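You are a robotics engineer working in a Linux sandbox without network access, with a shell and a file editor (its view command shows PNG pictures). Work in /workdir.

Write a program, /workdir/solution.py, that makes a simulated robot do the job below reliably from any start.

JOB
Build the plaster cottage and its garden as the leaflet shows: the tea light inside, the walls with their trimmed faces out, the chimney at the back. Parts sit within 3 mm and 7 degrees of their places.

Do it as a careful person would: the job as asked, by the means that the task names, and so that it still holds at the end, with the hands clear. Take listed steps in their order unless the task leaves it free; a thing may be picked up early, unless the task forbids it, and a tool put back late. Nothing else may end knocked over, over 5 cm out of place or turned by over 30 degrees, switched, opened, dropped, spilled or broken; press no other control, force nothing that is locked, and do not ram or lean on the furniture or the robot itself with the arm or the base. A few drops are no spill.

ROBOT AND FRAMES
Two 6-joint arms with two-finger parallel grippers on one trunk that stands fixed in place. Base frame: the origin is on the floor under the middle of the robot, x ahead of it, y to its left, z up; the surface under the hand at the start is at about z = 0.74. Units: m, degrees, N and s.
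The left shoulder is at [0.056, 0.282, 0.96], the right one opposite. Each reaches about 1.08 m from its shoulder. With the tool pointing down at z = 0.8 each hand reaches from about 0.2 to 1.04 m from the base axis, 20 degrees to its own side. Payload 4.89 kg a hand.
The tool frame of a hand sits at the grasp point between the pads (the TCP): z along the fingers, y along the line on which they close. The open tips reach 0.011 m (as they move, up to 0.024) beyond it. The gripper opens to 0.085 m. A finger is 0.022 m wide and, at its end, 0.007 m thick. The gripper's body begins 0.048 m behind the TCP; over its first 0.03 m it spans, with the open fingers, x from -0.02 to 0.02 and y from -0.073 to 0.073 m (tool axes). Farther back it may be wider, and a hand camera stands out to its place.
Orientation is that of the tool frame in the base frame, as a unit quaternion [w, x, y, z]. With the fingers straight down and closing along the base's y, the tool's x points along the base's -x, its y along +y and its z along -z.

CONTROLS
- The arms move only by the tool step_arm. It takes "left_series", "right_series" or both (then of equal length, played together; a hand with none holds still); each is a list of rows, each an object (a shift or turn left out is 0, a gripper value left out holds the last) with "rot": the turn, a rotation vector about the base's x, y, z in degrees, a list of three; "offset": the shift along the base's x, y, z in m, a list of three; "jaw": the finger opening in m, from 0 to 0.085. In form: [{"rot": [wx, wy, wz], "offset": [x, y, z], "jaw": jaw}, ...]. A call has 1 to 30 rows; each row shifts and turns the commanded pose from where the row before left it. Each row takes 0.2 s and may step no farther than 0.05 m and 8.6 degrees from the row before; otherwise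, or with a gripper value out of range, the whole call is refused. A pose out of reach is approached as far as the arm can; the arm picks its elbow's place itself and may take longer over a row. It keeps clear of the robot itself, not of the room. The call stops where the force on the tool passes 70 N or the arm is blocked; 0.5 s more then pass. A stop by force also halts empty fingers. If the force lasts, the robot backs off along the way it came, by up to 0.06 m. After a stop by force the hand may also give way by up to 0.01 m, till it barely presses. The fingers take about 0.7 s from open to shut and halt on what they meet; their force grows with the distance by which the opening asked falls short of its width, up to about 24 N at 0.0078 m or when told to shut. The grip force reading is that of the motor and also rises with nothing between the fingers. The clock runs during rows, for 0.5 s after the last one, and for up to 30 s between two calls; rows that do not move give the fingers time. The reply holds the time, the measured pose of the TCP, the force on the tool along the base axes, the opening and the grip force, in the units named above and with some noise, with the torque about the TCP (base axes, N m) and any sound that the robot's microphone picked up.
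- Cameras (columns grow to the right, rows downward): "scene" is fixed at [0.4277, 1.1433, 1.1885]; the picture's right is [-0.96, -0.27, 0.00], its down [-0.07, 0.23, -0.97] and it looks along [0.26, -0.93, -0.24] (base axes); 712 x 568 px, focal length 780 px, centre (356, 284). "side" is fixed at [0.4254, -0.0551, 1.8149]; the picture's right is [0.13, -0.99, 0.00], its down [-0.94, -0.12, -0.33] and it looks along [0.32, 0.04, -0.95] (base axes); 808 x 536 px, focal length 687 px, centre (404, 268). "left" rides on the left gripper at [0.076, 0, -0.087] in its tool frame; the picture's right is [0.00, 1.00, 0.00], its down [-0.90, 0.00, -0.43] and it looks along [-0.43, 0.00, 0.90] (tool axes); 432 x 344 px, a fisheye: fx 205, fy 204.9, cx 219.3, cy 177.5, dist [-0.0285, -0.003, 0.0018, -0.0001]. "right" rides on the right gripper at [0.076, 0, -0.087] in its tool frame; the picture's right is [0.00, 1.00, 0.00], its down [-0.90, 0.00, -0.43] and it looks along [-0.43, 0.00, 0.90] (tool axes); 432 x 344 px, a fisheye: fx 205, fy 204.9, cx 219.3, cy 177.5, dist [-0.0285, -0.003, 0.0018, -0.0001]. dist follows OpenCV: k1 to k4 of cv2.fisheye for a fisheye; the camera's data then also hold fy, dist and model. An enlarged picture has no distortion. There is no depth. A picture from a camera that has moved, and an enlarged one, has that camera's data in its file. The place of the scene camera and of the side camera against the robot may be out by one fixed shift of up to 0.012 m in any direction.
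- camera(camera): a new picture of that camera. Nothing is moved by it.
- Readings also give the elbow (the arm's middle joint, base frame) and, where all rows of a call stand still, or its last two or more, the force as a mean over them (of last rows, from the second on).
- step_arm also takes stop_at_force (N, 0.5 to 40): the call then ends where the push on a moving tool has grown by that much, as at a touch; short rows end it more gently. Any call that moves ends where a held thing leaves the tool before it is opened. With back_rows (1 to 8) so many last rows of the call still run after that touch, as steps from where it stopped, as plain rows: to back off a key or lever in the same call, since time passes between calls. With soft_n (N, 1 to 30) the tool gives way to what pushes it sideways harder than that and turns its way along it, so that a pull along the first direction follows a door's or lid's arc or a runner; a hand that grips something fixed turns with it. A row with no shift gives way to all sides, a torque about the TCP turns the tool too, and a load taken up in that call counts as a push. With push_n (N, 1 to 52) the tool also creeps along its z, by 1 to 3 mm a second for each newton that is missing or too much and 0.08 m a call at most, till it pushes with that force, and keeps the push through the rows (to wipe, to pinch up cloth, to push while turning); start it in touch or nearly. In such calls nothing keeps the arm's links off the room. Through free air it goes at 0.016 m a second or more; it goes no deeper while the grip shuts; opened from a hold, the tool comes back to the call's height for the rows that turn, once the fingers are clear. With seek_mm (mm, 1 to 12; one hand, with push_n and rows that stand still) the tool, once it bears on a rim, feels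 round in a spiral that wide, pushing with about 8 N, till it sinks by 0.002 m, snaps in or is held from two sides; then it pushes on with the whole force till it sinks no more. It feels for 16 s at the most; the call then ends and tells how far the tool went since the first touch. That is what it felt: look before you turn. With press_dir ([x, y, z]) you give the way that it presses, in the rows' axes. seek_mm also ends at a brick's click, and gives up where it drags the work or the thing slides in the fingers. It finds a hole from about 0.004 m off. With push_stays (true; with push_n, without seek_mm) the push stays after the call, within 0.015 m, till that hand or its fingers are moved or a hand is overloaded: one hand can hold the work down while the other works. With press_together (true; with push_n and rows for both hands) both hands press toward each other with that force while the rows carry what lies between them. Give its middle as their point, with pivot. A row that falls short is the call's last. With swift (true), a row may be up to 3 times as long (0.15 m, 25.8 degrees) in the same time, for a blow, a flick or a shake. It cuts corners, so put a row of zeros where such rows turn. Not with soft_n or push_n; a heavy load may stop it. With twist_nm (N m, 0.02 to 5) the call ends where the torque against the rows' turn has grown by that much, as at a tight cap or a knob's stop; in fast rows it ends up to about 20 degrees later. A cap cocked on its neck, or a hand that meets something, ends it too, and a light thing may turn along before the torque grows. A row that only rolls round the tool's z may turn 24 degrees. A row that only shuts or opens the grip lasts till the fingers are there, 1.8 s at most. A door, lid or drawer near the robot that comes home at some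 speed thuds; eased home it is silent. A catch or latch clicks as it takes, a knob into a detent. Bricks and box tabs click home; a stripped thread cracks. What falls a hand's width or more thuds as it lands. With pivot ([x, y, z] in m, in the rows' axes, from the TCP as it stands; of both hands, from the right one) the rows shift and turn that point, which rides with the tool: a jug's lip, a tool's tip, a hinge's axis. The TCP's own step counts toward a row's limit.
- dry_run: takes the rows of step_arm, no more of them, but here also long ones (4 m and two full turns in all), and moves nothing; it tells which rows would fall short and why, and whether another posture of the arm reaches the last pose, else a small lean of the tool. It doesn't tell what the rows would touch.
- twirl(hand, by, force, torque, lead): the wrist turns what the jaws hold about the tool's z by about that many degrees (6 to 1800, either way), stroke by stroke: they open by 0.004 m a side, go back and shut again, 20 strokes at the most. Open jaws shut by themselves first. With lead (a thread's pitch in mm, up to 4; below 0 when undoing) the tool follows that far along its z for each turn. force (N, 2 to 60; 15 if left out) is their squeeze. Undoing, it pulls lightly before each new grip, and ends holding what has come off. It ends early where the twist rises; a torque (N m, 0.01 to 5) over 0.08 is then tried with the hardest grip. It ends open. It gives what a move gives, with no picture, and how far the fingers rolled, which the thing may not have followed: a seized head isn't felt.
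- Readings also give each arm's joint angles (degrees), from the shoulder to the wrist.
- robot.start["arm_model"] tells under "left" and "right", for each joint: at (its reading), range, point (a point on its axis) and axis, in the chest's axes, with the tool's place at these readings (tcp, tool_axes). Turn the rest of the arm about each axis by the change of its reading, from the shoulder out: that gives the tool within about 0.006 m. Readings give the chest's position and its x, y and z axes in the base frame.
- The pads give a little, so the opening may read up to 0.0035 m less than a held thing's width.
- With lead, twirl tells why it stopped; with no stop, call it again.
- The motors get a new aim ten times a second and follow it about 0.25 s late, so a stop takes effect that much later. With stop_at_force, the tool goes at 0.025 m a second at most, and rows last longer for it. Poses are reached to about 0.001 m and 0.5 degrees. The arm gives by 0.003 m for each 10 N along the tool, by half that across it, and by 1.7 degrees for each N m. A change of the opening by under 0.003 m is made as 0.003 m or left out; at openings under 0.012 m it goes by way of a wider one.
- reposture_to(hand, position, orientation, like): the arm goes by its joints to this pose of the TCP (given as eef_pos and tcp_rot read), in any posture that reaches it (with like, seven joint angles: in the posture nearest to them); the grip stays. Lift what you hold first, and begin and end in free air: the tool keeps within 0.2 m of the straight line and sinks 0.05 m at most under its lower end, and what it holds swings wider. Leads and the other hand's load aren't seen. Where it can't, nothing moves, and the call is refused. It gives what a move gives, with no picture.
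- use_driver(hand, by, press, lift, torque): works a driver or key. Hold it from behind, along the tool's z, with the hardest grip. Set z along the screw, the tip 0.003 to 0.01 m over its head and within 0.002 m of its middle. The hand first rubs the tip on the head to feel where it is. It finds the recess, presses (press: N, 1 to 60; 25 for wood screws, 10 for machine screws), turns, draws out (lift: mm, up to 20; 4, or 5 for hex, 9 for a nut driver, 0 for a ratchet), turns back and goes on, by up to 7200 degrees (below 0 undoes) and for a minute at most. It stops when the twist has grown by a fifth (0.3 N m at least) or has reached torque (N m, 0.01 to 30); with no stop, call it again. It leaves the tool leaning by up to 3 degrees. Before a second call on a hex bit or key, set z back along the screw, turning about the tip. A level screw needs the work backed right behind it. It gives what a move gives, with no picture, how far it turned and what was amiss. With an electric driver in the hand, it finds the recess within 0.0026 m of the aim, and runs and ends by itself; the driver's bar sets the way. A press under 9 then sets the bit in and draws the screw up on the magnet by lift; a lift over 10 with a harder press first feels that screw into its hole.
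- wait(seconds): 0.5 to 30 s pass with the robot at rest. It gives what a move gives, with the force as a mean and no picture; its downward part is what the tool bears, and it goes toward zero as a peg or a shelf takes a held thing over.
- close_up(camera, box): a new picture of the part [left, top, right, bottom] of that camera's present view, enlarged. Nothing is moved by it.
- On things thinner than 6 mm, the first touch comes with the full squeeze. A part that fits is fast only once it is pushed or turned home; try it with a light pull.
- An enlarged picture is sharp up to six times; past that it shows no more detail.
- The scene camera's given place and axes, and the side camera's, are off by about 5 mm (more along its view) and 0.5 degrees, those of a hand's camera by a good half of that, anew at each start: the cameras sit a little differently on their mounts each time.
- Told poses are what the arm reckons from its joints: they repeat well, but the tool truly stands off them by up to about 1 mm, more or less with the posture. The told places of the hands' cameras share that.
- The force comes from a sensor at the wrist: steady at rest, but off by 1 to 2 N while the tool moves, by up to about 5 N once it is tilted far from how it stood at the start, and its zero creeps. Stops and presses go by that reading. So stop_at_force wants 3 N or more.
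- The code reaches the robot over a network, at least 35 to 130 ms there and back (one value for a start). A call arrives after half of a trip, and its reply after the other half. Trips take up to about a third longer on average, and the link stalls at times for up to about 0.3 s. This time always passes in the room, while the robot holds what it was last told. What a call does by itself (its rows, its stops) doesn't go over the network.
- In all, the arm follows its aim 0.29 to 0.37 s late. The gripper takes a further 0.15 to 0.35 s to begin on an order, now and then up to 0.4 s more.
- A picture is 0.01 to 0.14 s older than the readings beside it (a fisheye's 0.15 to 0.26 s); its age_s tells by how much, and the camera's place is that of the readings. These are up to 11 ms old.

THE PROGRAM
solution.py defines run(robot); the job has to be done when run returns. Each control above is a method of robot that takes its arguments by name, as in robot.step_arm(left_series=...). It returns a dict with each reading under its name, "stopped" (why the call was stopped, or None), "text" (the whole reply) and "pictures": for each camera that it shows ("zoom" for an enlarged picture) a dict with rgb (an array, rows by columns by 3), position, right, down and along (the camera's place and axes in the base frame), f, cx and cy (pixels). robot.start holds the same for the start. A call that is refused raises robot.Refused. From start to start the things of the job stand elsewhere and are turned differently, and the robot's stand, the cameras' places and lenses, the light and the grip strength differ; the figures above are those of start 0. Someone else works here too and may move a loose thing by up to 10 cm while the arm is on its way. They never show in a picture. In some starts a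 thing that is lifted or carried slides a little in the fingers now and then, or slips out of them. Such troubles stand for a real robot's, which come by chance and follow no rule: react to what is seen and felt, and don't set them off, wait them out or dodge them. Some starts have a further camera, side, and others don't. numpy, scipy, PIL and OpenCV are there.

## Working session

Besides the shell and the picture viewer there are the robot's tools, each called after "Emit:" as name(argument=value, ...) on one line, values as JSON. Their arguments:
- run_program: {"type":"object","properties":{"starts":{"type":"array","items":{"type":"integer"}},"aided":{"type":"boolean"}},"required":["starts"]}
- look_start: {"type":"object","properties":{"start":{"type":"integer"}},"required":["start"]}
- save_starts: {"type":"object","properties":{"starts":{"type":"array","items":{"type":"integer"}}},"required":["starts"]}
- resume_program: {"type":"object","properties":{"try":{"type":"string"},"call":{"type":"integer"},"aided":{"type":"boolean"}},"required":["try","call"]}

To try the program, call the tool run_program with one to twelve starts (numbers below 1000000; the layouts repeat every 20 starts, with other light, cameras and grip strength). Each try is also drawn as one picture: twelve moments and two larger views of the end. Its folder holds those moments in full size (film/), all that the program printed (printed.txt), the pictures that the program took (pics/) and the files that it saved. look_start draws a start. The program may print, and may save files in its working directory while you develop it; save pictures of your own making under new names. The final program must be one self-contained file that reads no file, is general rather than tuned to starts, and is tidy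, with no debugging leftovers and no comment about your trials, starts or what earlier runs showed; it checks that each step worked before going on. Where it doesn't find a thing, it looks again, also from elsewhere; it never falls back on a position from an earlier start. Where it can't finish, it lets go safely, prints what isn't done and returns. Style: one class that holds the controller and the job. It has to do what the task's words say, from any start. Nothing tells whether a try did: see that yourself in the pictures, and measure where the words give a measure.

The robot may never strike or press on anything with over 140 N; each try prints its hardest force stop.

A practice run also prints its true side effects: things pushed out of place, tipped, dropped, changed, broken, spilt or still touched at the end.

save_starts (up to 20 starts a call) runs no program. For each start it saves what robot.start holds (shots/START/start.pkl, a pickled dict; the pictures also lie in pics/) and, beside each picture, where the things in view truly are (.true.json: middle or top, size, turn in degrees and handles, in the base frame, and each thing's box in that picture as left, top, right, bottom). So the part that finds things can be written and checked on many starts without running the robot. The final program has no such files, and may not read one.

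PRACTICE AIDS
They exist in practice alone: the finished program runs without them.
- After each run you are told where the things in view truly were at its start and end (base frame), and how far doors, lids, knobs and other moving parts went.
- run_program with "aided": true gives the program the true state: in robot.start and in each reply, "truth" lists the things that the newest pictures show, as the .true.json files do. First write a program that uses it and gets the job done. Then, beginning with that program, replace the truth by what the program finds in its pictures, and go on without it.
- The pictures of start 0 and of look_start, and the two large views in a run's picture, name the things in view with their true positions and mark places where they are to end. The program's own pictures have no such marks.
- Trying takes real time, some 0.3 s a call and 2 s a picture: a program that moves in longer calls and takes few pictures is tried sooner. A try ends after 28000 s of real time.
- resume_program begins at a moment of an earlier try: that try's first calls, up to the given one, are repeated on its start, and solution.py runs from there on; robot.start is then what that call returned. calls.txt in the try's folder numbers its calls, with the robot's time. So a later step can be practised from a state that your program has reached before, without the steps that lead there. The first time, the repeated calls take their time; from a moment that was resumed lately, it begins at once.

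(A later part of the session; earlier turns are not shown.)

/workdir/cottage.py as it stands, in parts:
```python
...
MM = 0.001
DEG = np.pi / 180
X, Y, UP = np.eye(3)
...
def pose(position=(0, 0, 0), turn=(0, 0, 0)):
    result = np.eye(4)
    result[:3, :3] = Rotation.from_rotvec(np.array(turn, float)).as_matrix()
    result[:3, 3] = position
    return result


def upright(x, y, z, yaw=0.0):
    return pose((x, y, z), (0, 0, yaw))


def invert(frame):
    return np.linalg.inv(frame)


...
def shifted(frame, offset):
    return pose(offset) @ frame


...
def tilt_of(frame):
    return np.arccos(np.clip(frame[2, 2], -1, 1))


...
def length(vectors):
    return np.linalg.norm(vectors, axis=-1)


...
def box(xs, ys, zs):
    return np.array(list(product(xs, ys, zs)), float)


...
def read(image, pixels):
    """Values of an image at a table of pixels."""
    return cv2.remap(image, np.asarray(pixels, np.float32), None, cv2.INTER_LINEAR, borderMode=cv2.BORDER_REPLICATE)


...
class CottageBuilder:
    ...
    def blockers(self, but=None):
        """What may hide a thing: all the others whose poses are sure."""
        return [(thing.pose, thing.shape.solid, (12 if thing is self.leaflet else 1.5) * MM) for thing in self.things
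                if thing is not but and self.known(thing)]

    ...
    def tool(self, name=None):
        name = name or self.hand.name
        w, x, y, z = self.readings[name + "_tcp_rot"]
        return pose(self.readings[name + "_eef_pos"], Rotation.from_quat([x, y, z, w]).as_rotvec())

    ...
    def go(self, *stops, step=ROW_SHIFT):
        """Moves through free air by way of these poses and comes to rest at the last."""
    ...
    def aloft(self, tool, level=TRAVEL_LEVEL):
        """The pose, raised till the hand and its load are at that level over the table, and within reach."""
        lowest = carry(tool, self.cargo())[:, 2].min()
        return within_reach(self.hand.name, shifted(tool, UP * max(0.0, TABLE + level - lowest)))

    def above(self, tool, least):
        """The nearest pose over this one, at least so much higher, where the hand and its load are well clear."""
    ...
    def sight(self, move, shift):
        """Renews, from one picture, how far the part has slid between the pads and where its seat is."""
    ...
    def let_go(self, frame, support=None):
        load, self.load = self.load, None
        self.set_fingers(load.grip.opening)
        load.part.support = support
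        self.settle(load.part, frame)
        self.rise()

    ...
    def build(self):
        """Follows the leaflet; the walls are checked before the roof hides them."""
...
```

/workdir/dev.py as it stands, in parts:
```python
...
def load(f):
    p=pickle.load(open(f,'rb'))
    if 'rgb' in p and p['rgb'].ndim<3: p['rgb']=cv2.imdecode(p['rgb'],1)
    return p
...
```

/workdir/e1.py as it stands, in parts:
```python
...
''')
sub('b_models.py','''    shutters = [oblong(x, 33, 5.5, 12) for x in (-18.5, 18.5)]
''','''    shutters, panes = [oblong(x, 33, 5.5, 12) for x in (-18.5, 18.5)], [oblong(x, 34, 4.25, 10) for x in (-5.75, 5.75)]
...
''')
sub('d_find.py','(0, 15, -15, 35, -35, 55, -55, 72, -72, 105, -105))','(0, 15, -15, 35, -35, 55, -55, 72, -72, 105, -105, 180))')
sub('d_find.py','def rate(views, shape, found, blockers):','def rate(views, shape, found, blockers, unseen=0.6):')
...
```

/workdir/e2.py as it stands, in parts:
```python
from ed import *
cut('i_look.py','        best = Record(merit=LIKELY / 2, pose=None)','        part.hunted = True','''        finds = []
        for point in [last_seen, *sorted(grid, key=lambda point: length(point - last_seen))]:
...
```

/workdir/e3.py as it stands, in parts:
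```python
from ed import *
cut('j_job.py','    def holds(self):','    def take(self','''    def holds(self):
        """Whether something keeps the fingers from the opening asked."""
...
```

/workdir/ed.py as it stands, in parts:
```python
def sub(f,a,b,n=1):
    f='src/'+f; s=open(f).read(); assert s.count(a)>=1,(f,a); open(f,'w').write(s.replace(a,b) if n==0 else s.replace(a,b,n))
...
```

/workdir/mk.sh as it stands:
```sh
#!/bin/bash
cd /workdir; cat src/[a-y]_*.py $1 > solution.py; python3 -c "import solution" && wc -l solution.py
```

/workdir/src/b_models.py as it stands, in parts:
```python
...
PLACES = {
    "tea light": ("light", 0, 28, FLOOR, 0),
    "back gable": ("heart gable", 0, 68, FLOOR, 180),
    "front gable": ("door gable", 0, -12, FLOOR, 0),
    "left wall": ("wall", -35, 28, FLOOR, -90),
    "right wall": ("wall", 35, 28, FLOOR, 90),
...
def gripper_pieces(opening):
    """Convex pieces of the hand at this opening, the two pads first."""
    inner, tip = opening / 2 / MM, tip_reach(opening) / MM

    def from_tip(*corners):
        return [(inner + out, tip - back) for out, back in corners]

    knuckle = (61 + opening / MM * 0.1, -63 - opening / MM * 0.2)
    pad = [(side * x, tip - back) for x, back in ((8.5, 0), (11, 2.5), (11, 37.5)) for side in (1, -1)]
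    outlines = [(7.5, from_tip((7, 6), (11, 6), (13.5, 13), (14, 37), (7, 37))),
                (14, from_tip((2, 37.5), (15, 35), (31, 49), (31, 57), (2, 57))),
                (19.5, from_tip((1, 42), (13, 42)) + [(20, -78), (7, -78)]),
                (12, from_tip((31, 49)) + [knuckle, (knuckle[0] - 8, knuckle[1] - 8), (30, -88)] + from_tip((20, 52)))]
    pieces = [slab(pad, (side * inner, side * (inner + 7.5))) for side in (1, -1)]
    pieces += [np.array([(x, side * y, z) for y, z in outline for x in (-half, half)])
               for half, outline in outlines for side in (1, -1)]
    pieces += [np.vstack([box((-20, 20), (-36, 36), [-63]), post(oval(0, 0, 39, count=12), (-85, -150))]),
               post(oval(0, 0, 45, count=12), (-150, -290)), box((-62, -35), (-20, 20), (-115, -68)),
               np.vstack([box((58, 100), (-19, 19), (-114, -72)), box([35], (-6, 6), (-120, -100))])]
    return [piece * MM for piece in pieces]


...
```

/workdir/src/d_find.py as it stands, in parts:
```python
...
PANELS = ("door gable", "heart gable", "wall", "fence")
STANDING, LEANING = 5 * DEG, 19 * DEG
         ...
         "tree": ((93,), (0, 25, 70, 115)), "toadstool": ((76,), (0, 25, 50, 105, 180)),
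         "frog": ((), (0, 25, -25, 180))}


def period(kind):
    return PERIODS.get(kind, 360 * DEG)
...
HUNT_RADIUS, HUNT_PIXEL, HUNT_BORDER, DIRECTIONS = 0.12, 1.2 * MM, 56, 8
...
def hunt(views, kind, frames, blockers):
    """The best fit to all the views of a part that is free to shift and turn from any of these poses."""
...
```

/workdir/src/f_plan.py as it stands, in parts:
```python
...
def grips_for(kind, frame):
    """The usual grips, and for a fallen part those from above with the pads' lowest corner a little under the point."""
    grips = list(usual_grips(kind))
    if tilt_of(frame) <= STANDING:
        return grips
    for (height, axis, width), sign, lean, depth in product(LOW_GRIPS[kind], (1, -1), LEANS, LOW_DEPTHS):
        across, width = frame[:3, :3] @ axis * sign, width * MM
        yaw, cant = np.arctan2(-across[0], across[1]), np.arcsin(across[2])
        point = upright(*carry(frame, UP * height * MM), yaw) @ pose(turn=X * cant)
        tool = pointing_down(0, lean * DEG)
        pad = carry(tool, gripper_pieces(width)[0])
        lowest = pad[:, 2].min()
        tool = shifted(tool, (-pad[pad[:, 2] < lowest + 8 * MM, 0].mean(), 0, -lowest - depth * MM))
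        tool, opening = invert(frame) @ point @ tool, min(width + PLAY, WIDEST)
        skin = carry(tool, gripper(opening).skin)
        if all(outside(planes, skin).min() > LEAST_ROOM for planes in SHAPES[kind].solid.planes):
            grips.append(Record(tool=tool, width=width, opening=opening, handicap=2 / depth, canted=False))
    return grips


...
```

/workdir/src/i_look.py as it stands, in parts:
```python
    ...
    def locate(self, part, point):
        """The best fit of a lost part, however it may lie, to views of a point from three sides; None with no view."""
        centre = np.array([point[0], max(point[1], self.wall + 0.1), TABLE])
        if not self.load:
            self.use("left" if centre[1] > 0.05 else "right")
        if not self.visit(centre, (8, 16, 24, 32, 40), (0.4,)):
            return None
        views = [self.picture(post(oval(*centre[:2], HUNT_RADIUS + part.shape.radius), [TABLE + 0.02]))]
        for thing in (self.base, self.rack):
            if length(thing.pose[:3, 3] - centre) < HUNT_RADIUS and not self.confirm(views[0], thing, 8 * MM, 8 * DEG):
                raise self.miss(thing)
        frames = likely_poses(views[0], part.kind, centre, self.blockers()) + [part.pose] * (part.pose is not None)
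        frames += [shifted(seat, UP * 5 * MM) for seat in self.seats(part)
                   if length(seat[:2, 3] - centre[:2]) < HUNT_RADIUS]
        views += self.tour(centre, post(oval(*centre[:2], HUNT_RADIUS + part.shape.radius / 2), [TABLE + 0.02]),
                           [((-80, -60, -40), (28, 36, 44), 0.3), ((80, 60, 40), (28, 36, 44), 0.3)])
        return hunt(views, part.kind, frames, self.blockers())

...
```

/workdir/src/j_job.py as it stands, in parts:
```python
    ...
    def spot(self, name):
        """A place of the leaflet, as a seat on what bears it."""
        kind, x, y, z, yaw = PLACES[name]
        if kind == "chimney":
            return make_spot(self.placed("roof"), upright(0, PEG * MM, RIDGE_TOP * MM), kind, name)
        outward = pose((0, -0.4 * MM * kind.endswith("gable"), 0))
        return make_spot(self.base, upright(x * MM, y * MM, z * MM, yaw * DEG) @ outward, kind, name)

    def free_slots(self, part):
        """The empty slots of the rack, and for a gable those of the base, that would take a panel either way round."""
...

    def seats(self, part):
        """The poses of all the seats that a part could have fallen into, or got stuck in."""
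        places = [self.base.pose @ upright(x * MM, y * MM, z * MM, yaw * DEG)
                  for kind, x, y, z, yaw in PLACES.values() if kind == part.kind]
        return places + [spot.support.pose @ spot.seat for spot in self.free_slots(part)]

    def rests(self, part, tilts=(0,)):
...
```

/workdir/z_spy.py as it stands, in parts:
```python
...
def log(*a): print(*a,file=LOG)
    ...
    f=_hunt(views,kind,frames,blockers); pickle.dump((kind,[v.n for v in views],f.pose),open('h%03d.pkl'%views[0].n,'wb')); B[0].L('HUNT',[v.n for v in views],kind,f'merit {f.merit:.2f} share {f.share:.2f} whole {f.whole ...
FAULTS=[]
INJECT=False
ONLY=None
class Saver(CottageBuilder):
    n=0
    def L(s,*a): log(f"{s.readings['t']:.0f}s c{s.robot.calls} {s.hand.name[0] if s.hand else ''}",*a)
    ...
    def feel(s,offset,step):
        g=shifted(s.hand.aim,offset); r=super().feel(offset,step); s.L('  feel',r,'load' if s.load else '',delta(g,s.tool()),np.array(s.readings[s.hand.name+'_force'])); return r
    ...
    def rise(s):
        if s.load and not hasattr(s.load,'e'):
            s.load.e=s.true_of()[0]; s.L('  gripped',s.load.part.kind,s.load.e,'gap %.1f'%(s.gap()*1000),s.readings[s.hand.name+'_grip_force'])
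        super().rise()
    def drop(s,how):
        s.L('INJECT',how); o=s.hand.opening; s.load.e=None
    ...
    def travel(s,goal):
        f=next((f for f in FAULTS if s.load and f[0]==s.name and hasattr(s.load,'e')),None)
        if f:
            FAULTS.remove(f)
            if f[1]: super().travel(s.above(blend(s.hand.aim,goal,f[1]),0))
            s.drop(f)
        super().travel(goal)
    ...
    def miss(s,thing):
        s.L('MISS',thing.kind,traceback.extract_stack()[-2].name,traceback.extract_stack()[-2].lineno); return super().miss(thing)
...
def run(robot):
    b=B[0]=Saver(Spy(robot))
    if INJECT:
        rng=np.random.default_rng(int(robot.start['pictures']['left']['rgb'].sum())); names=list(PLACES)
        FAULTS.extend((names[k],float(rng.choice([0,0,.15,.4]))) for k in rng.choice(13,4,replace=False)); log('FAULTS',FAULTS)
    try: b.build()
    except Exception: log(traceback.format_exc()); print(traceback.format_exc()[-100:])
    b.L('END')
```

```bash
cd /workdir && python3 - <<'EOF'
from ed import sub,cut
sub('b_models.py','''               np.vstack([box((58, 100), (-19, 19), (-114, -72)), box([35], (-6, 6), (-120, -100))])]''',
'''               np.vstack([box((58, 100), (-19, 19), (-114, -72)), box([35], (-6, 6), (-120, -100))]),
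               box((-20, 20), (-15, 15), (-63, -46))]''')
sub('f_plan.py','''            grips.append(Record(tool=tool, width=width, opening=opening, handicap=2 / depth, canted=False))
''','''            handicap = 2 / depth + 2 * (tilt_of(frame) < LEANING)
            grips.append(Record(tool=tool, width=width, opening=opening, handicap=handicap, canted=False))
''')
sub('j_job.py','''    def seats(self, part):
        """The poses of all the seats that a part could have fallen into, or got stuck in."""
        places = [self.base.pose @ upright(x * MM, y * MM, z * MM, yaw * DEG)
                  for kind, x, y, z, yaw in PLACES.values() if kind == part.kind]
        return places + [spot.support.pose @ spot.seat for spot in self.free_slots(part)]
''','''    def snags(self, part, point):
        """Poses in which a part may be stuck in the seats near a point; a panel may stand aslant on a slot's rim."""
        seats = [self.base.pose @ upright(x * MM, y * MM, z * MM, yaw * DEG)
                 for kind, x, y, z, yaw in PLACES.values() if kind == part.kind]
        seats += [spot.support.pose @ spot.seat for spot in self.free_slots(part)]
        middle, slants = part.shape.middle, SLANTS if part.kind in PANELS else [0]
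        return [seat @ pose(middle + UP * max(4, abs(slant) / 2) * MM, Y * slant * DEG) @ pose(-middle)
                for seat in seats if length((seat[:3, 3] - point)[:2]) < 0.06 for slant in slants]
''')
sub('i_look.py','''        frames += [shifted(seat, UP * 5 * MM) for seat in self.seats(part)
                   if length(seat[:2, 3] - centre[:2]) < HUNT_RADIUS]
''','')
sub('i_look.py','''        return hunt(views, part.kind, frames, self.blockers())''','''        return hunt(views, part.kind, frames + self.snags(part, centre), self.blockers())''')
sub('d_find.py','''         "frog": ((), (0, 25, -25, 180))}
''','''         "frog": ((), (0, 25, -25, 180))}
# The slants (degrees, in its own plane) at which a panel may stick in a slot.
SLANTS = (0, 13, -13, 28, -28)
''')
EOF
./mk.sh; awk 'length>120{print FILENAME": "FNR}' src/*.py; python3 t67.py | grep plan
```

```text
1937 solution.py
plan right 1.9 None [ 19.72  -0.    58.89  -0.   -15.79  -0.  ] 0.01
plan right 0.7 front gable [ 0.  -0.  76.5 -0.  -0.  -0. ] 0.01
plan right 0.8 right wall [ 1.18 -0.   56.14 -0.   -4.99 -0.  ] 0.01
```

View /workdir/m.png

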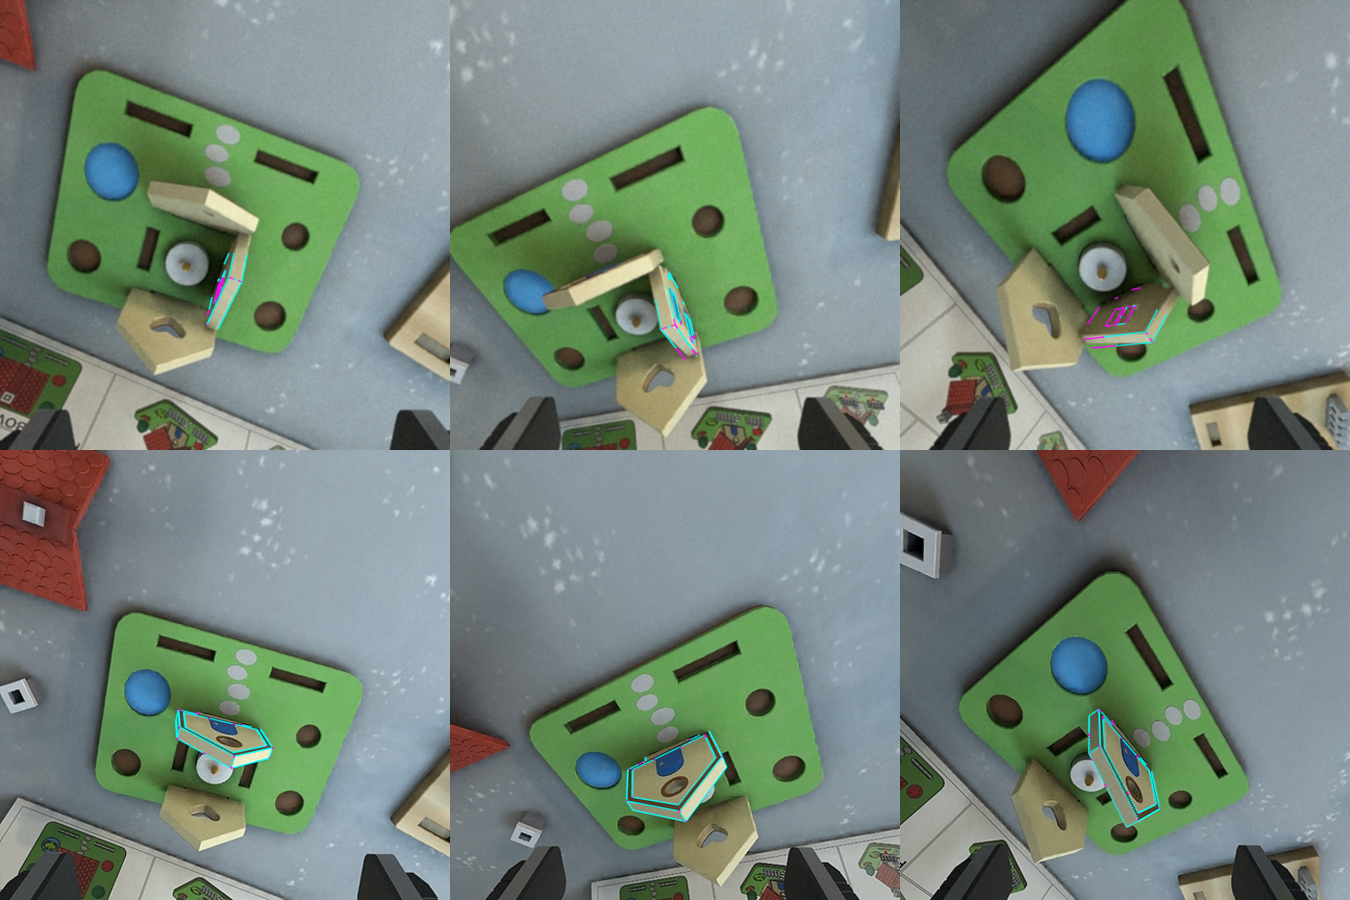

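```bash
cd /workdir && python3 - <<'EOF'
s=open('z_spy.py').read()
s=s.replace('''        super().rise()
    def drop''','''            f=next((f for f in SNAGS if f[0]==s.name and f[1]=='rack'),None)
            if f:
                SNAGS.remove(f); s.L('INJECT',f); part=s.load.part
                s.go(shifted(s.hand.aim,UP*.012),shifted(s.hand.aim,UP*f[3]+part.pose[:3,0]*f[2]),step=.01)
                s.let_go(s.tool()@s.load.held); raise s.miss(part)
        super().rise()
    def put(s,move):
        f=next((f for f in SNAGS if f[0]==move.spot.place and f[1]=='place'),None)
        if not f: return super().put(move)
        SNAGS.remove(f); s.L('INJECT',f); spot=move.spot; d=(0,f[2]/2.5,0) if 'wall' in f[0] else (f[2],0,0)
        over=lambda h:shifted(spot.support.pose@move.seat@pose(d),UP*h)@invert(s.load.held)
        s.travel(s.above(s.aloft(over(.11)),0)); s.sight(move,8*MM); s.go(over(.11)); s.feel(-UP*.11,2*MM); s.let_go(spot.support.pose@move.seat,spot.support)
    def drop''')
s=s.replace("FAULTS=[]\n","FAULTS=[]\nSNAGS=[]\nSNAG=True\n")
s=s.replace('''    try: b.build()''','''    if SNAG:
        rng=np.random.default_rng(int(robot.start['pictures']['left']['rgb'].sum())); names=[n for n in PLACES if PLACES[n][0] in PANELS]
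        SNAGS.extend((names[k],str(rng.choice(['rack','place'])),float(rng.choice([-1,1])*rng.uniform(3,9)*MM),float(rng.uniform(.012,.03))) for k in rng.choice(6,4,replace=False)); log('SNAGS',SNAGS)
    try: b.build()''')
open('z_spy.py','w').write(s)
EOF
./mk.sh z_spy.py; cat chk.py
```

```text
2065 solution.py
# last known truth of each part against its place on the base
import sys
from dev import *
def check(ts):
    base=[t for t in ts if t['name']=='garden base'][0]; B=upright(*base['centre'][:2],TABLE,base['yaw']*DEG); out=[]
    for name,(kind,x,y,z,yaw) in PLACES.items():
        goal=B@upright(x*MM,y*MM,z*MM,yaw*DEG); c=carry(goal,SHAPES[kind].middle)
        cand=[t for t in ts if NAMES.get(t['name'])==kind]
        if not cand: continue
        t=min(cand,key=lambda t:length(c-t['centre'])); e=B[:3,:3].T@(np.array(t['centre'])-c)*1000
        a=wrap(t['yaw']*DEG-heading(goal),period(kind) or 1e-9)/DEG
        out.append((name,e,a,t.get('tilt',0)))
    return out
if __name__=='__main__':
  for d in sorted(glob.glob(f'runs/{sys.argv[1]}_start*'),key=lambda d:int(d.split('start')[1])):
    fs=sorted(glob.glob(d+'/v*.pkl')); seen={}
    for f in fs[-12:]:
        ts=load(f)['truth']
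        if any(t['name']=='garden base' for t in ts):
            for name,e,a,tilt in check(ts):
                if length(e)<25 or name not in seen: seen[name]=(e,a,tilt)
    print(d.split('start')[1],'|','; '.join(f'{n} {np.round(e,1)} {a:.0f} t{t}' for n,(e,a,t) in seen.items() if length(e)>2.0 or abs(a)>4 or t>2))
```

Emit:
run_program(starts=[153,170,150,41,45,52,54,47], aided=true)

```text
start 153: the program ran to its end; ended at 407 s after 208 calls; force stops 0; side effects: none; picture: runs/053_start153/film.png
truly, at the start (base frame, m): garden base middle [0.788, -0.072, 0.748], turned 118.0 degrees; door gable middle [0.733, 0.312, 0.797], turned -72.0 degrees; heart gable middle [0.768, 0.206, 0.797], turned -72.0 degrees; window wall middle [0.672, 0.292, 0.776], turned -72.0 degrees; picket fence middle [0.61, 0.272, 0.768], turned -72.0 degrees; window wall middle [0.707, 0.185, 0.776], turned -72.0 degrees; picket fence middle [0.645, 0.165, 0.768], turned -72.0 degrees; cottage roof middle [0.952, -0.312, 0.78], turned -160.0 degrees; chimney middle [0.778, -0.362, 0.754], turned -14.0 degrees; battery tea light middle [0.609, 0.011, 0.758], turned -51.0 degrees; garden tree middle [0.611, -0.272, 0.772], turned 170.0 degrees; garden tree middle [0.632, -0.349, 0.772], turned -79.0 degrees; toadstool middle [0.586, -0.17, 0.758], turned 50.0 degrees; pond frog middle [0.78, -0.256, 0.746], turned 63.0 degrees; panel rack middle [0.689, 0.239, 0.748], turned -72.0 degrees; gift bow cast middle [0.677, 0.521, 0.746], turned -75.0 degrees
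truly, at the end (base frame, m): garden base middle [0.788, -0.072, 0.748], turned 118.0 degrees; door gable middle [0.809, -0.062, 0.797], turned 118.0 degrees; heart gable middle [0.678, -0.126, 0.754], turned -67.0 degrees; window wall middle [0.748, -0.032, 0.762], turned -81.0 degrees; picket fence middle [0.609, 0.271, 0.768], turned -72.0 degrees; window wall middle [0.779, -0.117, 0.776], turned 28.0 degrees; picket fence middle [0.645, 0.165, 0.768], turned -72.0 degrees; cottage roof middle [0.952, -0.312, 0.78], turned -160.0 degrees; chimney middle [0.778, -0.362, 0.754], turned -14.0 degrees; battery tea light middle [0.764, -0.086, 0.765], turned -56.0 degrees; garden tree middle [0.611, -0.272, 0.772], turned 170.0 degrees; garden tree middle [0.632, -0.349, 0.772], turned -79.0 degrees; toadstool middle [0.586, -0.17, 0.758], turned 50.0 degrees; pond frog middle [0.78, -0.256, 0.746], turned 63.0 degrees
right wall: the wall isn't where it was
right wall: no wall can be reached
right wall: no wall can be reached
right wall: no wall can be reached
right wall: no wall can be reached
right wall: no wall can be reached
right wall: no wall can be reached
Not done: right wall, roof, chimney, left tree, right tree, frog, toadstool, left fence, right fence

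start 170: the program ran to its end; ended at 874 s after 488 calls; force stops 0; side effects: none; picture: runs/053_start170/film.png
truly, at the start (base frame, m): garden base middle [0.834, -0.211, 0.748], turned -90.0 degrees; door gable middle [0.9, 0.146, 0.797], turned -104.0 degrees; heart gable middle [0.873, 0.038, 0.797], turned -104.0 degrees; window wall middle [0.837, 0.162, 0.776], turned -104.0 degrees; picket fence middle [0.774, 0.178, 0.768], turned -104.0 degrees; window wall middle [0.81, 0.054, 0.776], turned -104.0 degrees; picket fence middle [0.747, 0.07, 0.768], turned -104.0 degrees; cottage roof middle [0.7, -0.41, 0.78], turned -2.0 degrees; chimney middle [0.844, -0.403, 0.754], turned -58.0 degrees; battery tea light middle [0.649, -0.261, 0.758], turned 170.0 degrees; garden tree middle [0.74, -0.544, 0.772], turned -69.0 degrees; garden tree middle [0.624, -0.535, 0.772], turned -122.0 degrees; toadstool middle [0.638, 0.058, 0.758], turned 94.0 degrees; pond frog middle [0.581, -0.271, 0.746], turned 95.0 degrees; gift bow cast middle [0.677, 0.371, 0.746], turned -75.0 degrees; panel rack middle [0.824, 0.108, 0.748], turned -104.0 degrees
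truly, at the end (base frame, m): garden base middle [0.834, -0.211, 0.748], turned -90.0 degrees; door gable middle [0.821, -0.211, 0.797], turned -90.0 degrees; heart gable middle [0.902, -0.211, 0.797], turned 90.0 degrees; window wall middle [0.862, -0.246, 0.776], turned 0.0 degrees; picket fence middle [0.763, -0.159, 0.768], turned -90.0 degrees; window wall middle [0.862, -0.176, 0.776], turned 180.0 degrees; picket fence middle [0.764, -0.263, 0.768], turned -90.0 degrees; cottage roof middle [0.861, -0.211, 0.835], turned -90.0 degrees; chimney middle [0.895, -0.211, 0.879], turned -90.0 degrees; battery tea light middle [0.861, -0.211, 0.765], turned 171.0 degrees; garden tree middle [0.885, -0.297, 0.78], turned 21.0 degrees; garden tree middle [0.885, -0.126, 0.78], turned -168.0 degrees; toadstool middle [0.811, -0.131, 0.766], turned -27.0 degrees; pond frog middle [0.814, -0.289, 0.758], turned -92.0 degrees; mini sanding block middle [0.61, 0.59, 0.748], turned -78.0 degrees
back gable: the heart gable isn't where it was
left wall: the wall isn't where it was
right wall: the wall isn't where it was
left fence: the fence isn't where it was
left fence: the fence isn't where it was
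The cottage and its garden are built.

start 150: the program ran to its end; ended at 686 s after 369 calls; force stops 0; side effects: none; picture: runs/053_start150/film.png
truly, at the start (base frame, m): garden base middle [0.834, -0.211, 0.748], turned -90.0 degrees; door gable middle [0.9, 0.146, 0.797], turned -104.0 degrees; heart gable middle [0.873, 0.038, 0.797], turned -104.0 degrees; window wall middle [0.837, 0.162, 0.776], turned -104.0 degrees; picket fence middle [0.774, 0.178, 0.768], turned -104.0 degrees; window wall middle [0.81, 0.054, 0.776], turned -104.0 degrees; picket fence middle [0.747, 0.07, 0.768], turned -104.0 degrees; cottage roof middle [0.7, -0.41, 0.78], turned -2.0 degrees; chimney middle [0.844, -0.403, 0.754], turned -58.0 degrees; battery tea light middle [0.649, -0.261, 0.758], turned 170.0 degrees; garden tree middle [0.74, -0.544, 0.772], turned -69.0 degrees; garden tree middle [0.624, -0.535, 0.772], turned -122.0 degrees; toadstool middle [0.638, 0.058, 0.758], turned 94.0 degrees; pond frog middle [0.581, -0.271, 0.746], turned 95.0 degrees; gift bow cast middle [0.677, 0.371, 0.746], turned -75.0 degrees; panel rack middle [0.824, 0.108, 0.748], turned -104.0 degrees
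truly, at the end (base frame, m): garden base middle [0.834, -0.21, 0.748], turned -91.0 degrees; door gable middle [0.822, -0.209, 0.797], turned -91.0 degrees; heart gable middle [0.902, -0.211, 0.797], turned 89.0 degrees; window wall middle [0.862, -0.245, 0.776], turned -1.0 degrees; picket fence middle [0.774, 0.178, 0.768], turned -104.0 degrees; window wall middle [0.863, -0.175, 0.776], turned 179.0 degrees; picket fence middle [0.747, 0.07, 0.768], turned -104.0 degrees; cottage roof middle [0.862, -0.21, 0.835], turned -91.0 degrees; chimney middle [0.896, -0.211, 0.878], turned -91.0 degrees; battery tea light middle [0.861, -0.21, 0.765], turned 171.0 degrees; garden tree middle [0.885, -0.297, 0.78], turned 20.0 degrees; garden tree middle [0.888, -0.124, 0.78], turned -169.0 degrees; toadstool middle [0.638, 0.058, 0.758], turned 94.0 degrees; pond frog middle [0.611, -0.344, 0.746], turned 89.0 degrees; mini sanding block middle [0.61, 0.59, 0.748], turned -78.0 degrees
back gable: the heart gable isn't where it was
left wall: the wall isn't where it was
frog: the frog isn't where it was
frog: the frog isn't where it was
frog: no frog can be reached
frog: no frog can be reached
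frog: no frog can be reached
frog: no frog can be reached
frog: the frog isn't where it was
Not done: frog, toadstool, left fence, right fence

start 41: the program ran to its end; ended at 1038 s after 553 calls; force stops 0; side effects: none; picture: runs/053_start41/film.png
truly, at the start (base frame, m): garden base middle [0.868, -0.186, 0.748], turned 96.0 degrees; door gable middle [0.892, 0.119, 0.797], turned -95.0 degrees; heart gable middle [0.882, 0.007, 0.797], turned -95.0 degrees; window wall middle [0.827, 0.124, 0.776], turned -95.0 degrees; picket fence middle [0.762, 0.13, 0.768], turned -95.0 degrees; window wall middle [0.817, 0.013, 0.776], turned -95.0 degrees; picket fence middle [0.752, 0.019, 0.768], turned -95.0 degrees; cottage roof middle [0.876, -0.421, 0.78], turned 4.0 degrees; chimney middle [0.946, -0.525, 0.754], turned -87.0 degrees; battery tea light middle [0.712, -0.134, 0.758], turned -131.0 degrees; garden tree middle [0.734, -0.359, 0.772], turned -173.0 degrees; garden tree middle [0.763, -0.523, 0.772], turned 166.0 degrees; toadstool middle [0.682, -0.063, 0.758], turned -173.0 degrees; pond frog middle [0.725, -0.292, 0.746], turned 75.0 degrees; gift bow cast middle [0.727, 0.371, 0.746], turned -75.0 degrees; panel rack middle [0.822, 0.069, 0.748], turned -95.0 degrees
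truly, at the end (base frame, m): garden base middle [0.869, -0.192, 0.748], turned 97.0 degrees; door gable middle [0.881, -0.19, 0.797], turned 97.0 degrees; heart gable middle [0.802, -0.199, 0.797], turned -83.0 degrees; window wall middle [0.837, -0.16, 0.776], turned -172.0 degrees; picket fence middle [0.932, -0.131, 0.768], turned 97.0 degrees; window wall middle [0.846, -0.229, 0.776], turned 7.0 degrees; picket fence middle [0.945, -0.234, 0.768], turned -83.0 degrees; cottage roof middle [0.841, -0.195, 0.834], turned 97.0 degrees; chimney middle [0.808, -0.199, 0.878], turned -83.0 degrees; battery tea light middle [0.841, -0.194, 0.765], turned -139.0 degrees; garden tree middle [0.828, -0.284, 0.78], turned -89.0 degrees; garden tree middle [0.807, -0.112, 0.78], turned 113.0 degrees; toadstool middle [0.901, -0.268, 0.766], turned -91.0 degrees; pond frog middle [0.879, -0.111, 0.758], turned 95.0 degrees
front gable: the door gable isn't where it was
front gable: the arm was stopped in row 3 (right hand): the held thing left the tool; the commanded pose is now the measured one
front gable: the arm was stopped in row 6 (right hand): the held thing left the tool; the commanded pose is now the measured one
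front gable: the door gable isn't where it was
left wall: the wall isn't where it was
left fence: the fence isn't where it was
right fence: the fence isn't where it was
The cottage and its garden are built.

start 45: the program ran to its end; ended at 863 s after 464 calls; force stops 0; side effects: none; picture: runs/053_start45/film.png
truly, at the start (base frame, m): garden base middle [0.875, -0.189, 0.748], turned -93.0 degrees; door gable middle [0.826, 0.136, 0.797], turned -84.0 degrees; heart gable middle [0.837, 0.025, 0.797], turned -84.0 degrees; window wall middle [0.761, 0.129, 0.776], turned -84.0 degrees; picket fence middle [0.696, 0.123, 0.768], turned -84.0 degrees; window wall middle [0.773, 0.018, 0.776], turned -84.0 degrees; picket fence middle [0.708, 0.011, 0.768], turned -84.0 degrees; cottage roof middle [0.829, -0.416, 0.78], turned 35.0 degrees; chimney middle [1.014, -0.517, 0.754], turned -43.0 degrees; battery tea light middle [0.735, -0.226, 0.758], turned -119.0 degrees; garden tree middle [0.863, -0.618, 0.772], turned -65.0 degrees; garden tree middle [0.613, -0.345, 0.772], turned -149.0 degrees; toadstool middle [0.676, -0.366, 0.758], turned -84.0 degrees; pond frog middle [0.646, -0.453, 0.746], turned 68.0 degrees; panel rack middle [0.767, 0.074, 0.748], turned -84.0 degrees; gift bow cast middle [0.727, 0.371, 0.746], turned -75.0 degrees
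truly, at the end (base frame, m): garden base middle [0.876, -0.187, 0.748], turned -94.0 degrees; door gable middle [0.863, -0.186, 0.797], turned -94.0 degrees; heart gable middle [0.943, -0.192, 0.797], turned 85.0 degrees; window wall middle [0.901, -0.224, 0.776], turned -5.0 degrees; picket fence middle [0.81, -0.13, 0.768], turned -95.0 degrees; window wall middle [0.906, -0.154, 0.776], turned 175.0 degrees; picket fence middle [0.801, -0.234, 0.768], turned -95.0 degrees; cottage roof middle [0.902, -0.189, 0.834], turned -94.0 degrees; chimney middle [0.936, -0.191, 0.878], turned -4.0 degrees; battery tea light middle [0.903, -0.19, 0.765], turned -106.0 degrees; garden tree middle [0.92, -0.277, 0.78], turned 36.0 degrees; garden tree middle [0.934, -0.105, 0.78], turned 86.0 degrees; toadstool middle [0.86, -0.105, 0.766], turned -177.0 degrees; pond frog middle [0.85, -0.263, 0.758], turned -97.0 degrees
back gable: the heart gable isn't where it was
front gable: the door gable isn't where it was
right wall: the wall isn't where it was
left fence: the fence isn't where it was
The cottage and its garden are built.

start 52: the program ran to its end; ended at 980 s after 537 calls; force stops 0; side effects: none; picture: runs/053_start52/film.png
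truly, at the start (base frame, m): garden base middle [0.825, -0.122, 0.748], turned -89.0 degrees; door gable middle [0.843, 0.224, 0.797], turned -70.0 degrees; heart gable middle [0.881, 0.118, 0.797], turned -70.0 degrees; window wall middle [0.782, 0.202, 0.776], turned -70.0 degrees; picket fence middle [0.721, 0.18, 0.768], turned -70.0 degrees; window wall middle [0.82, 0.097, 0.776], turned -70.0 degrees; picket fence middle [0.758, 0.075, 0.768], turned -70.0 degrees; cottage roof middle [0.986, -0.615, 0.78], turned 168.0 degrees; chimney middle [0.978, -0.432, 0.754], turned 175.0 degrees; battery tea light middle [0.671, -0.156, 0.758], turned 124.0 degrees; garden tree middle [0.88, -0.303, 0.772], turned -10.0 degrees; garden tree middle [0.901, -0.489, 0.772], turned -160.0 degrees; toadstool middle [0.956, -0.009, 0.758], turned 135.0 degrees; pond frog middle [0.848, -0.405, 0.746], turned 142.0 degrees; gift bow cast middle [0.727, 0.421, 0.746], turned -75.0 degrees; panel rack middle [0.801, 0.149, 0.748], turned -70.0 degrees
truly, at the end (base frame, m): garden base middle [0.826, -0.124, 0.748], turned -91.0 degrees; door gable middle [0.814, -0.123, 0.797], turned -91.0 degrees; heart gable middle [0.894, -0.125, 0.797], turned 89.0 degrees; window wall middle [0.855, -0.09, 0.776], turned 179.0 degrees; picket fence middle [0.755, -0.175, 0.768], turned -92.0 degrees; window wall middle [0.853, -0.159, 0.776], turned -1.0 degrees; picket fence middle [0.758, -0.071, 0.768], turned -91.0 degrees; cottage roof middle [0.854, -0.124, 0.834], turned -91.0 degrees; chimney middle [0.887, -0.124, 0.878], turned 179.0 degrees; battery tea light middle [0.854, -0.124, 0.765], turned 122.0 degrees; garden tree middle [0.88, -0.039, 0.78], turned 48.0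 degrees; garden tree middle [0.876, -0.212, 0.78], turned -72.0 degrees; toadstool middle [0.806, -0.043, 0.766], turned 43.0 degrees; pond frog middle [0.806, -0.202, 0.758], turned -93.0 degrees
back gable: the heart gable isn't where it was
left fence: the fence isn't where it was
left fence: the fence isn't where it was
left fence: the fence isn't where it was
The cottage and its garden are built.

start 54: the program ran to its end; ended at 902 s after 487 calls; force stops 0; side effects: none; picture: runs/053_start54/film.png
truly, at the start (base frame, m): garden base middle [0.856, -0.244, 0.748], turned -86.0 degrees; door gable middle [0.914, 0.096, 0.797], turned -110.0 degrees; heart gable middle [0.875, -0.009, 0.797], turned -110.0 degrees; window wall middle [0.853, 0.119, 0.776], turned -110.0 degrees; picket fence middle [0.792, 0.141, 0.768], turned -110.0 degrees; window wall middle [0.814, 0.014, 0.776], turned -110.0 degrees; picket fence middle [0.753, 0.036, 0.768], turned -110.0 degrees; cottage roof middle [0.854, -0.567, 0.78], turned -180.0 degrees; chimney middle [0.877, -0.722, 0.754], turned -4.0 degrees; battery tea light middle [0.651, -0.266, 0.758], turned 174.0 degrees; garden tree middle [0.943, -0.399, 0.772], turned 79.0 degrees; garden tree middle [1.039, -0.421, 0.772], turned -152.0 degrees; toadstool middle [0.655, -0.4, 0.758], turned 93.0 degrees; pond frog middle [0.674, -0.51, 0.746], turned 148.0 degrees; panel rack middle [0.834, 0.066, 0.748], turned -110.0 degrees; gift bow cast middle [0.727, 0.321, 0.746], turned -75.0 degrees
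truly, at the end (base frame, m): garden base middle [0.857, -0.239, 0.748], turned -86.0 degrees; door gable middle [0.845, -0.24, 0.797], turned -85.0 degrees; heart gable middle [0.925, -0.234, 0.797], turned 94.0 degrees; window wall middle [0.887, -0.272, 0.776], turned 4.0 degrees; picket fence middle [0.79, -0.295, 0.768], turned -87.0 degrees; window wall middle [0.882, -0.203, 0.776], turned -176.0 degrees; picket fence middle [0.784, -0.192, 0.768], turned -86.0 degrees; cottage roof middle [0.885, -0.237, 0.835], turned -86.0 degrees; chimney middle [0.919, -0.234, 0.878], turned 94.0 degrees; battery tea light middle [0.885, -0.237, 0.765], turned 178.0 degrees; garden tree middle [0.903, -0.15, 0.78], turned 10.0 degrees; garden tree middle [0.915, -0.322, 0.78], turned -74.0 degrees; toadstool middle [0.83, -0.16, 0.766], turned 21.0 degrees; pond frog middle [0.843, -0.317, 0.758], turned -88.0 degrees
back gable: the heart gable isn't where it was
front gable: the door gable isn't where it was
right wall: the wall isn't where it was
right fence: the fence isn't where it was
The cottage and its garden are built.

start 47: the program ran to its end; ended at 912 s after 481 calls; force stops 0; side effects: none; picture: runs/053_start47/film.png
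truly, at the start (base frame, m): garden base middle [0.794, -0.128, 0.748], turned -83.0 degrees; door gable middle [0.863, 0.281, 0.797], turned -86.0 degrees; heart gable middle [0.871, 0.17, 0.797], turned -86.0 degrees; window wall middle [0.799, 0.277, 0.776], turned -86.0 degrees; picket fence middle [0.734, 0.272, 0.768], turned -86.0 degrees; window wall middle [0.806, 0.165, 0.776], turned -86.0 degrees; picket fence middle [0.742, 0.16, 0.768], turned -86.0 degrees; cottage roof middle [0.836, -0.545, 0.78], turned 93.0 degrees; chimney middle [0.857, -0.397, 0.754], turned 24.0 degrees; battery tea light middle [0.573, 0.051, 0.758], turned -57.0 degrees; garden tree middle [0.85, -0.286, 0.772], turned 87.0 degrees; garden tree middle [0.724, -0.425, 0.772], turned 149.0 degrees; toadstool middle [0.652, -0.098, 0.758], turned 113.0 degrees; pond frog middle [0.646, -0.341, 0.746], turned -159.0 degrees; panel rack middle [0.803, 0.221, 0.748], turned -86.0 degrees; gift bow cast middle [0.677, 0.471, 0.746], turned -75.0 degrees
truly, at the end (base frame, m): garden base middle [0.796, -0.128, 0.748], turned -82.0 degrees; door gable middle [0.783, -0.129, 0.797], turned -82.0 degrees; heart gable middle [0.864, -0.118, 0.797], turned 98.0 degrees; window wall middle [0.819, -0.089, 0.776], turned -172.0 degrees; picket fence middle [0.733, -0.189, 0.768], turned -82.0 degrees; window wall middle [0.828, -0.159, 0.776], turned 8.0 degrees; picket fence middle [0.719, -0.085, 0.768], turned -82.0 degrees; cottage roof middle [0.823, -0.124, 0.834], turned -82.0 degrees; chimney middle [0.858, -0.119, 0.878], turned 8.0 degrees; battery tea light middle [0.824, -0.124, 0.765], turned -79.0 degrees; garden tree middle [0.859, -0.207, 0.78], turned 167.0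 degrees; garden tree middle [0.835, -0.035, 0.78], turned 97.0 degrees; toadstool middle [0.764, -0.051, 0.766], turned 16.0 degrees; pond frog middle [0.788, -0.208, 0.758], turned -85.0 degrees
back gable: the heart gable isn't where it was
right wall: the wall isn't where it was
left fence: the fence isn't where it was
right fence: the fence isn't where it was
The cottage and its garden are built.
```

```bash
cd /workdir && grep -n "PLAN frog" runs/053_start150/log.txt | head -2; awk '/PLAN frog/{f=1} f' runs/053_start150/log.txt | cut -c1-200 | head -50; echo; awk '/PLAN right wall/{f=1} f' runs/053_start153/log.txt | cut -c1-200 | head -32
```

```text
198:586s c306 r == PLAN frog right  cost 5.6 [ 2.   2.7 27.4 -0.  -0.  -0. ] w 28 at [ 583.8 -269.4  740.     0.     0.    97.8] cpu 0
205:602s c318 r == PLAN frog right relay cost 3.5 [-0.   4.8 27.7 10.8  0.  90. ] w 38 at [ 611.6 -343.7  741.1    0.2   25.9   90.9] cpu 1
586s c306 r == PLAN frog right  cost 5.6 [ 2.   2.7 27.4 -0.  -0.  -0. ] w 28 at [ 583.8 -269.4  740.     0.     0.    97.8] cpu 0
589s c308 r v82 confirm frog  merit 0.78 share 0.81 n 111 d [-1.1 -1.2 -2. ] err [-1.1  0.2  0.1] yaw 0.7 tilt 0
592s c310 r v83 hover frog share 0.00 merit 0.00 n 109 [ 0.1 -0.   0. ] err [-31.1  73.2   0.1] yaw 6.7 tilt 0
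592s c310 r MISS frog take 1723
592s c310 r RECOVER NoneType: None
595s c312 r LOCATE frog 0.583 -0.271
602s c318 r HUNT [84, 85, 86] frog merit 0.64 share 0.81 whole 1.00 tilt 27 [ 611.6 -343.7  741.1    0.2   25.9   90.9] err [1.  0.2 1.9] yaw 1.9 tilt 0
602s c318 r == PLAN frog right relay cost 3.5 [-0.   4.8 27.7 10.8  0.  90. ] w 38 at [ 611.6 -343.7  741.1    0.2   25.9   90.9] cpu 1
609s c320 r v87 confirm frog FAIL merit 0.47 share 0.48 n 104 d [-0.9 -0.6 -1.7] err [ 0.  -0.4  1.9] yaw 0.1 tilt 0
610s c322 r v88 confirm frog FAIL merit 0.47 share 0.48 n 103 d [-1.  -0.5  2.9] err [-0.  -0.3  1.9] yaw 4.7 tilt 0
610s c322 r MISS frog inspect 1640
610s c322 r RECOVER NoneType: None
613s c324 r LOCATE frog 0.612 -0.344
620s c330 r HUNT [89, 90, 91] frog merit 0.57 share 0.79 whole 1.00 tilt 179 [ 613.3 -343.7  748.     0.8    0.8  -89.3] err [-0.3  0.2 -4.2] yaw -178.3 tilt 0
620s c330 r MISS frog plan 1704
620s c330 r RECOVER NoneType: None
626s c332 r LOCATE frog 0.613 -0.344
634s c338 r HUNT [92, 93, 94] frog merit 0.59 share 0.80 whole 1.00 tilt 179 [ 613.5 -343.7  748.1    0.4    0.7  -89.4] err [-0.2  0.3 -4.1] yaw -178.4 tilt 0
634s c338 r MISS frog plan 1704
634s c338 r RECOVER NoneType: None
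639s c340 r LOCATE frog 0.613 -0.344
647s c346 r HUNT [95, 96, 97] frog merit 0.56 share 0.78 whole 1.00 tilt 177 [ 613.7 -343.5  747.6    0.7    2.7  -89.2] err [ 0.2  0.4 -4.6] yaw -178.2 tilt 0
647s c346 r MISS frog plan 1704
647s c346 r RECOVER NoneType: None
652s c348 r LOCATE frog 0.614 -0.343
660s c354 r HUNT [98, 99, 100] frog merit 0.58 share 0.79 whole 1.00 tilt 177 [ 613.4 -343.6  747.1    0.2    3.1  -88.5] err [ 0.   0.3 -5.2] yaw -177.5 tilt 0
660s c354 r MISS frog plan 1704
660s c354 r RECOVER NoneType: None
666s c356 r LOCATE frog 0.613 -0.344
673s c362 r HUNT [101, 102, 103] frog merit 0.55 share 0.75 whole 1.00 tilt 28 [ 611.3 -344.2  741.2   -0.4   26.6   88.4] err [ 0.7 -0.   1.9] yaw -0.6 tilt 0
673s c362 r == PLAN frog right relay cost 3.8 [-0.   5.1 27.6 11.6  0.  90. ] w 38 at [ 611.3 -344.2  741.2   -0.4   26.6   88.4] cpu 1
679s c364 r v104 confirm frog FAIL merit 0.48 share 0.48 n 104 d [-0.4 -0.3  1.5] err [ 0.3 -0.4  1.9] yaw 0.9 tilt 0
680s c366 r v105 confirm frog FAIL merit 0.43 share 0.43 n 102 d [-1.  -0.2 -0.1] err [-0.3 -0.2  1.9] yaw -0.8 tilt 0
680s c366 r MISS frog inspect 1640
686s c369 r END

238s c137 l == PLAN right wall left  cost 0.6 [ 0.  -0.  55.5 -0.  -0.  -0. ] w 10 at [668.4 290.  748.    0.    0.  -71.1] cpu 0
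241s c139 l v43 confirm rack  merit 0.93 share 1.00 n 366 d [ 1.2  0.2 -0.1] err [ 0.6 -0.1 -1.5] yaw 0.9 tilt 0
241s c139 l v43 confirm wall  merit 0.88 share 0.90 n 240 d [ 1.4  0.4 -0.1] err [ 0.  -1.4  0.1] yaw 0.8 tilt 0
245s c141 l v44 hover wall share 0.82 merit 0.49 n 166 [1.1 0.6 0.2] err [ 0.  -1.4  0.1] yaw 0.8 tilt 0
248s c142 l   feel True  [ 1.  -0.4  0.9 -0.1  0.2 -0.1] [ 0.   0.1 -0.1]
256s c145 l   gripped wall [1.2 0.4 0.8] gap 10.0 20.8
257s c146 l INJECT ('right wall', 'place', 0.0032746609488723453, 0.01998151098668243)
261s c148 l v45   in hand wall centre [0. 0.] foot 0.0 turn -0.0 true [ 0.8 -0.6  0.9] tilt 0
261s c148 l v45 confirm base  merit 0.96 share 1.00 n 477 d [1.6 1.2 0.1] err [ 1.4  0.8 -1.6] yaw 0.2 tilt 0
268s c150 l   feel False load [-0.4  0.7 58.8  0.1 -0.1  0.1] [-0.5  0.4  0.2]
274s c154 l v46 confirm base  merit 0.59 share 0.80 n 478 d [-0.8 -1.   0. ] err [ 0.6 -0.2 -1.1] yaw 0.3 tilt 0
274s c154 l v46 confirm wall FAIL merit 0.02 share 0.08 n 178 d [ 0.4 -0.3  0.1] err [ -0.2 -22.9  14.1] yaw -70.7 tilt 90
276s c156 l v47 confirm base  merit 0.63 share 0.80 n 581 d [ 0.3 -0.1 -0.1] err [ 0.9 -0.2 -0.9] yaw 0.1 tilt 0
276s c156 l v47 confirm wall FAIL merit 0.06 share 0.19 n 242 d [0.1 1.7 0.2] err [ -0.2 -20.9  14.1] yaw -70.7 tilt 90
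276s c156 l MISS wall inspect 1640
276s c156 l RECOVER NoneType: None
280s c158 l LOCATE wall 0.748 -0.055
286s c161 r v48 confirm base  merit 0.58 share 0.74 n 666 d [-0.8 -0.2 -0.7] err [ 0.1 -0.4  0.6] yaw -0.6 tilt 0
293s c165 r HUNT [48, 49, 50] wall merit 0.60 share 0.78 whole 0.73 tilt 100 [720.7 -37.  769.   -9.8  55.6 -80.1] err [-0.  -0.2  2. ] yaw 0.9 tilt 90
293s c165 r MISS wall plan 1704
293s c165 r RECOVER NoneType: None
304s c167 r LOCATE wall 0.721 -0.037
306s c169 r v51 confirm base  merit 0.54 share 0.72 n 649 d [-0.7 -0.3  0.1] err [-0.6 -0.7  0.4] yaw -0.5 tilt 0
313s c173 r HUNT [51, 52, 53] wall merit 0.73 share 0.86 whole 0.69 tilt 89 [719.1 -36.7 762.2  -9.1  56.6 -80.9] err [-1.2 -0.3  0.5] yaw 0.1 tilt 90
313s c173 r MISS wall plan 1704
313s c173 r RECOVER NoneType: None
325s c175 r LOCATE wall 0.719 -0.037
327s c177 r v54 confirm base  merit 0.54 share 0.71 n 636 d [ 0.5 -0.4 -0. ] err [-0.1 -1.1  0.3] yaw -0.5 tilt 0
333s c181 r HUNT [54, 55, 56] wall merit 0.52 share 0.76 whole 0.64 tilt 100 [722.  -36.7 766.9  -9.6  55.6 -80.4] err [1.4 0.  0.1] yaw 0.6 tilt 90
333s c181 r MISS wall plan 1704
333s c181 r RECOVER NoneType: None
345s c183 r LOCATE wall 0.722 -0.037
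```

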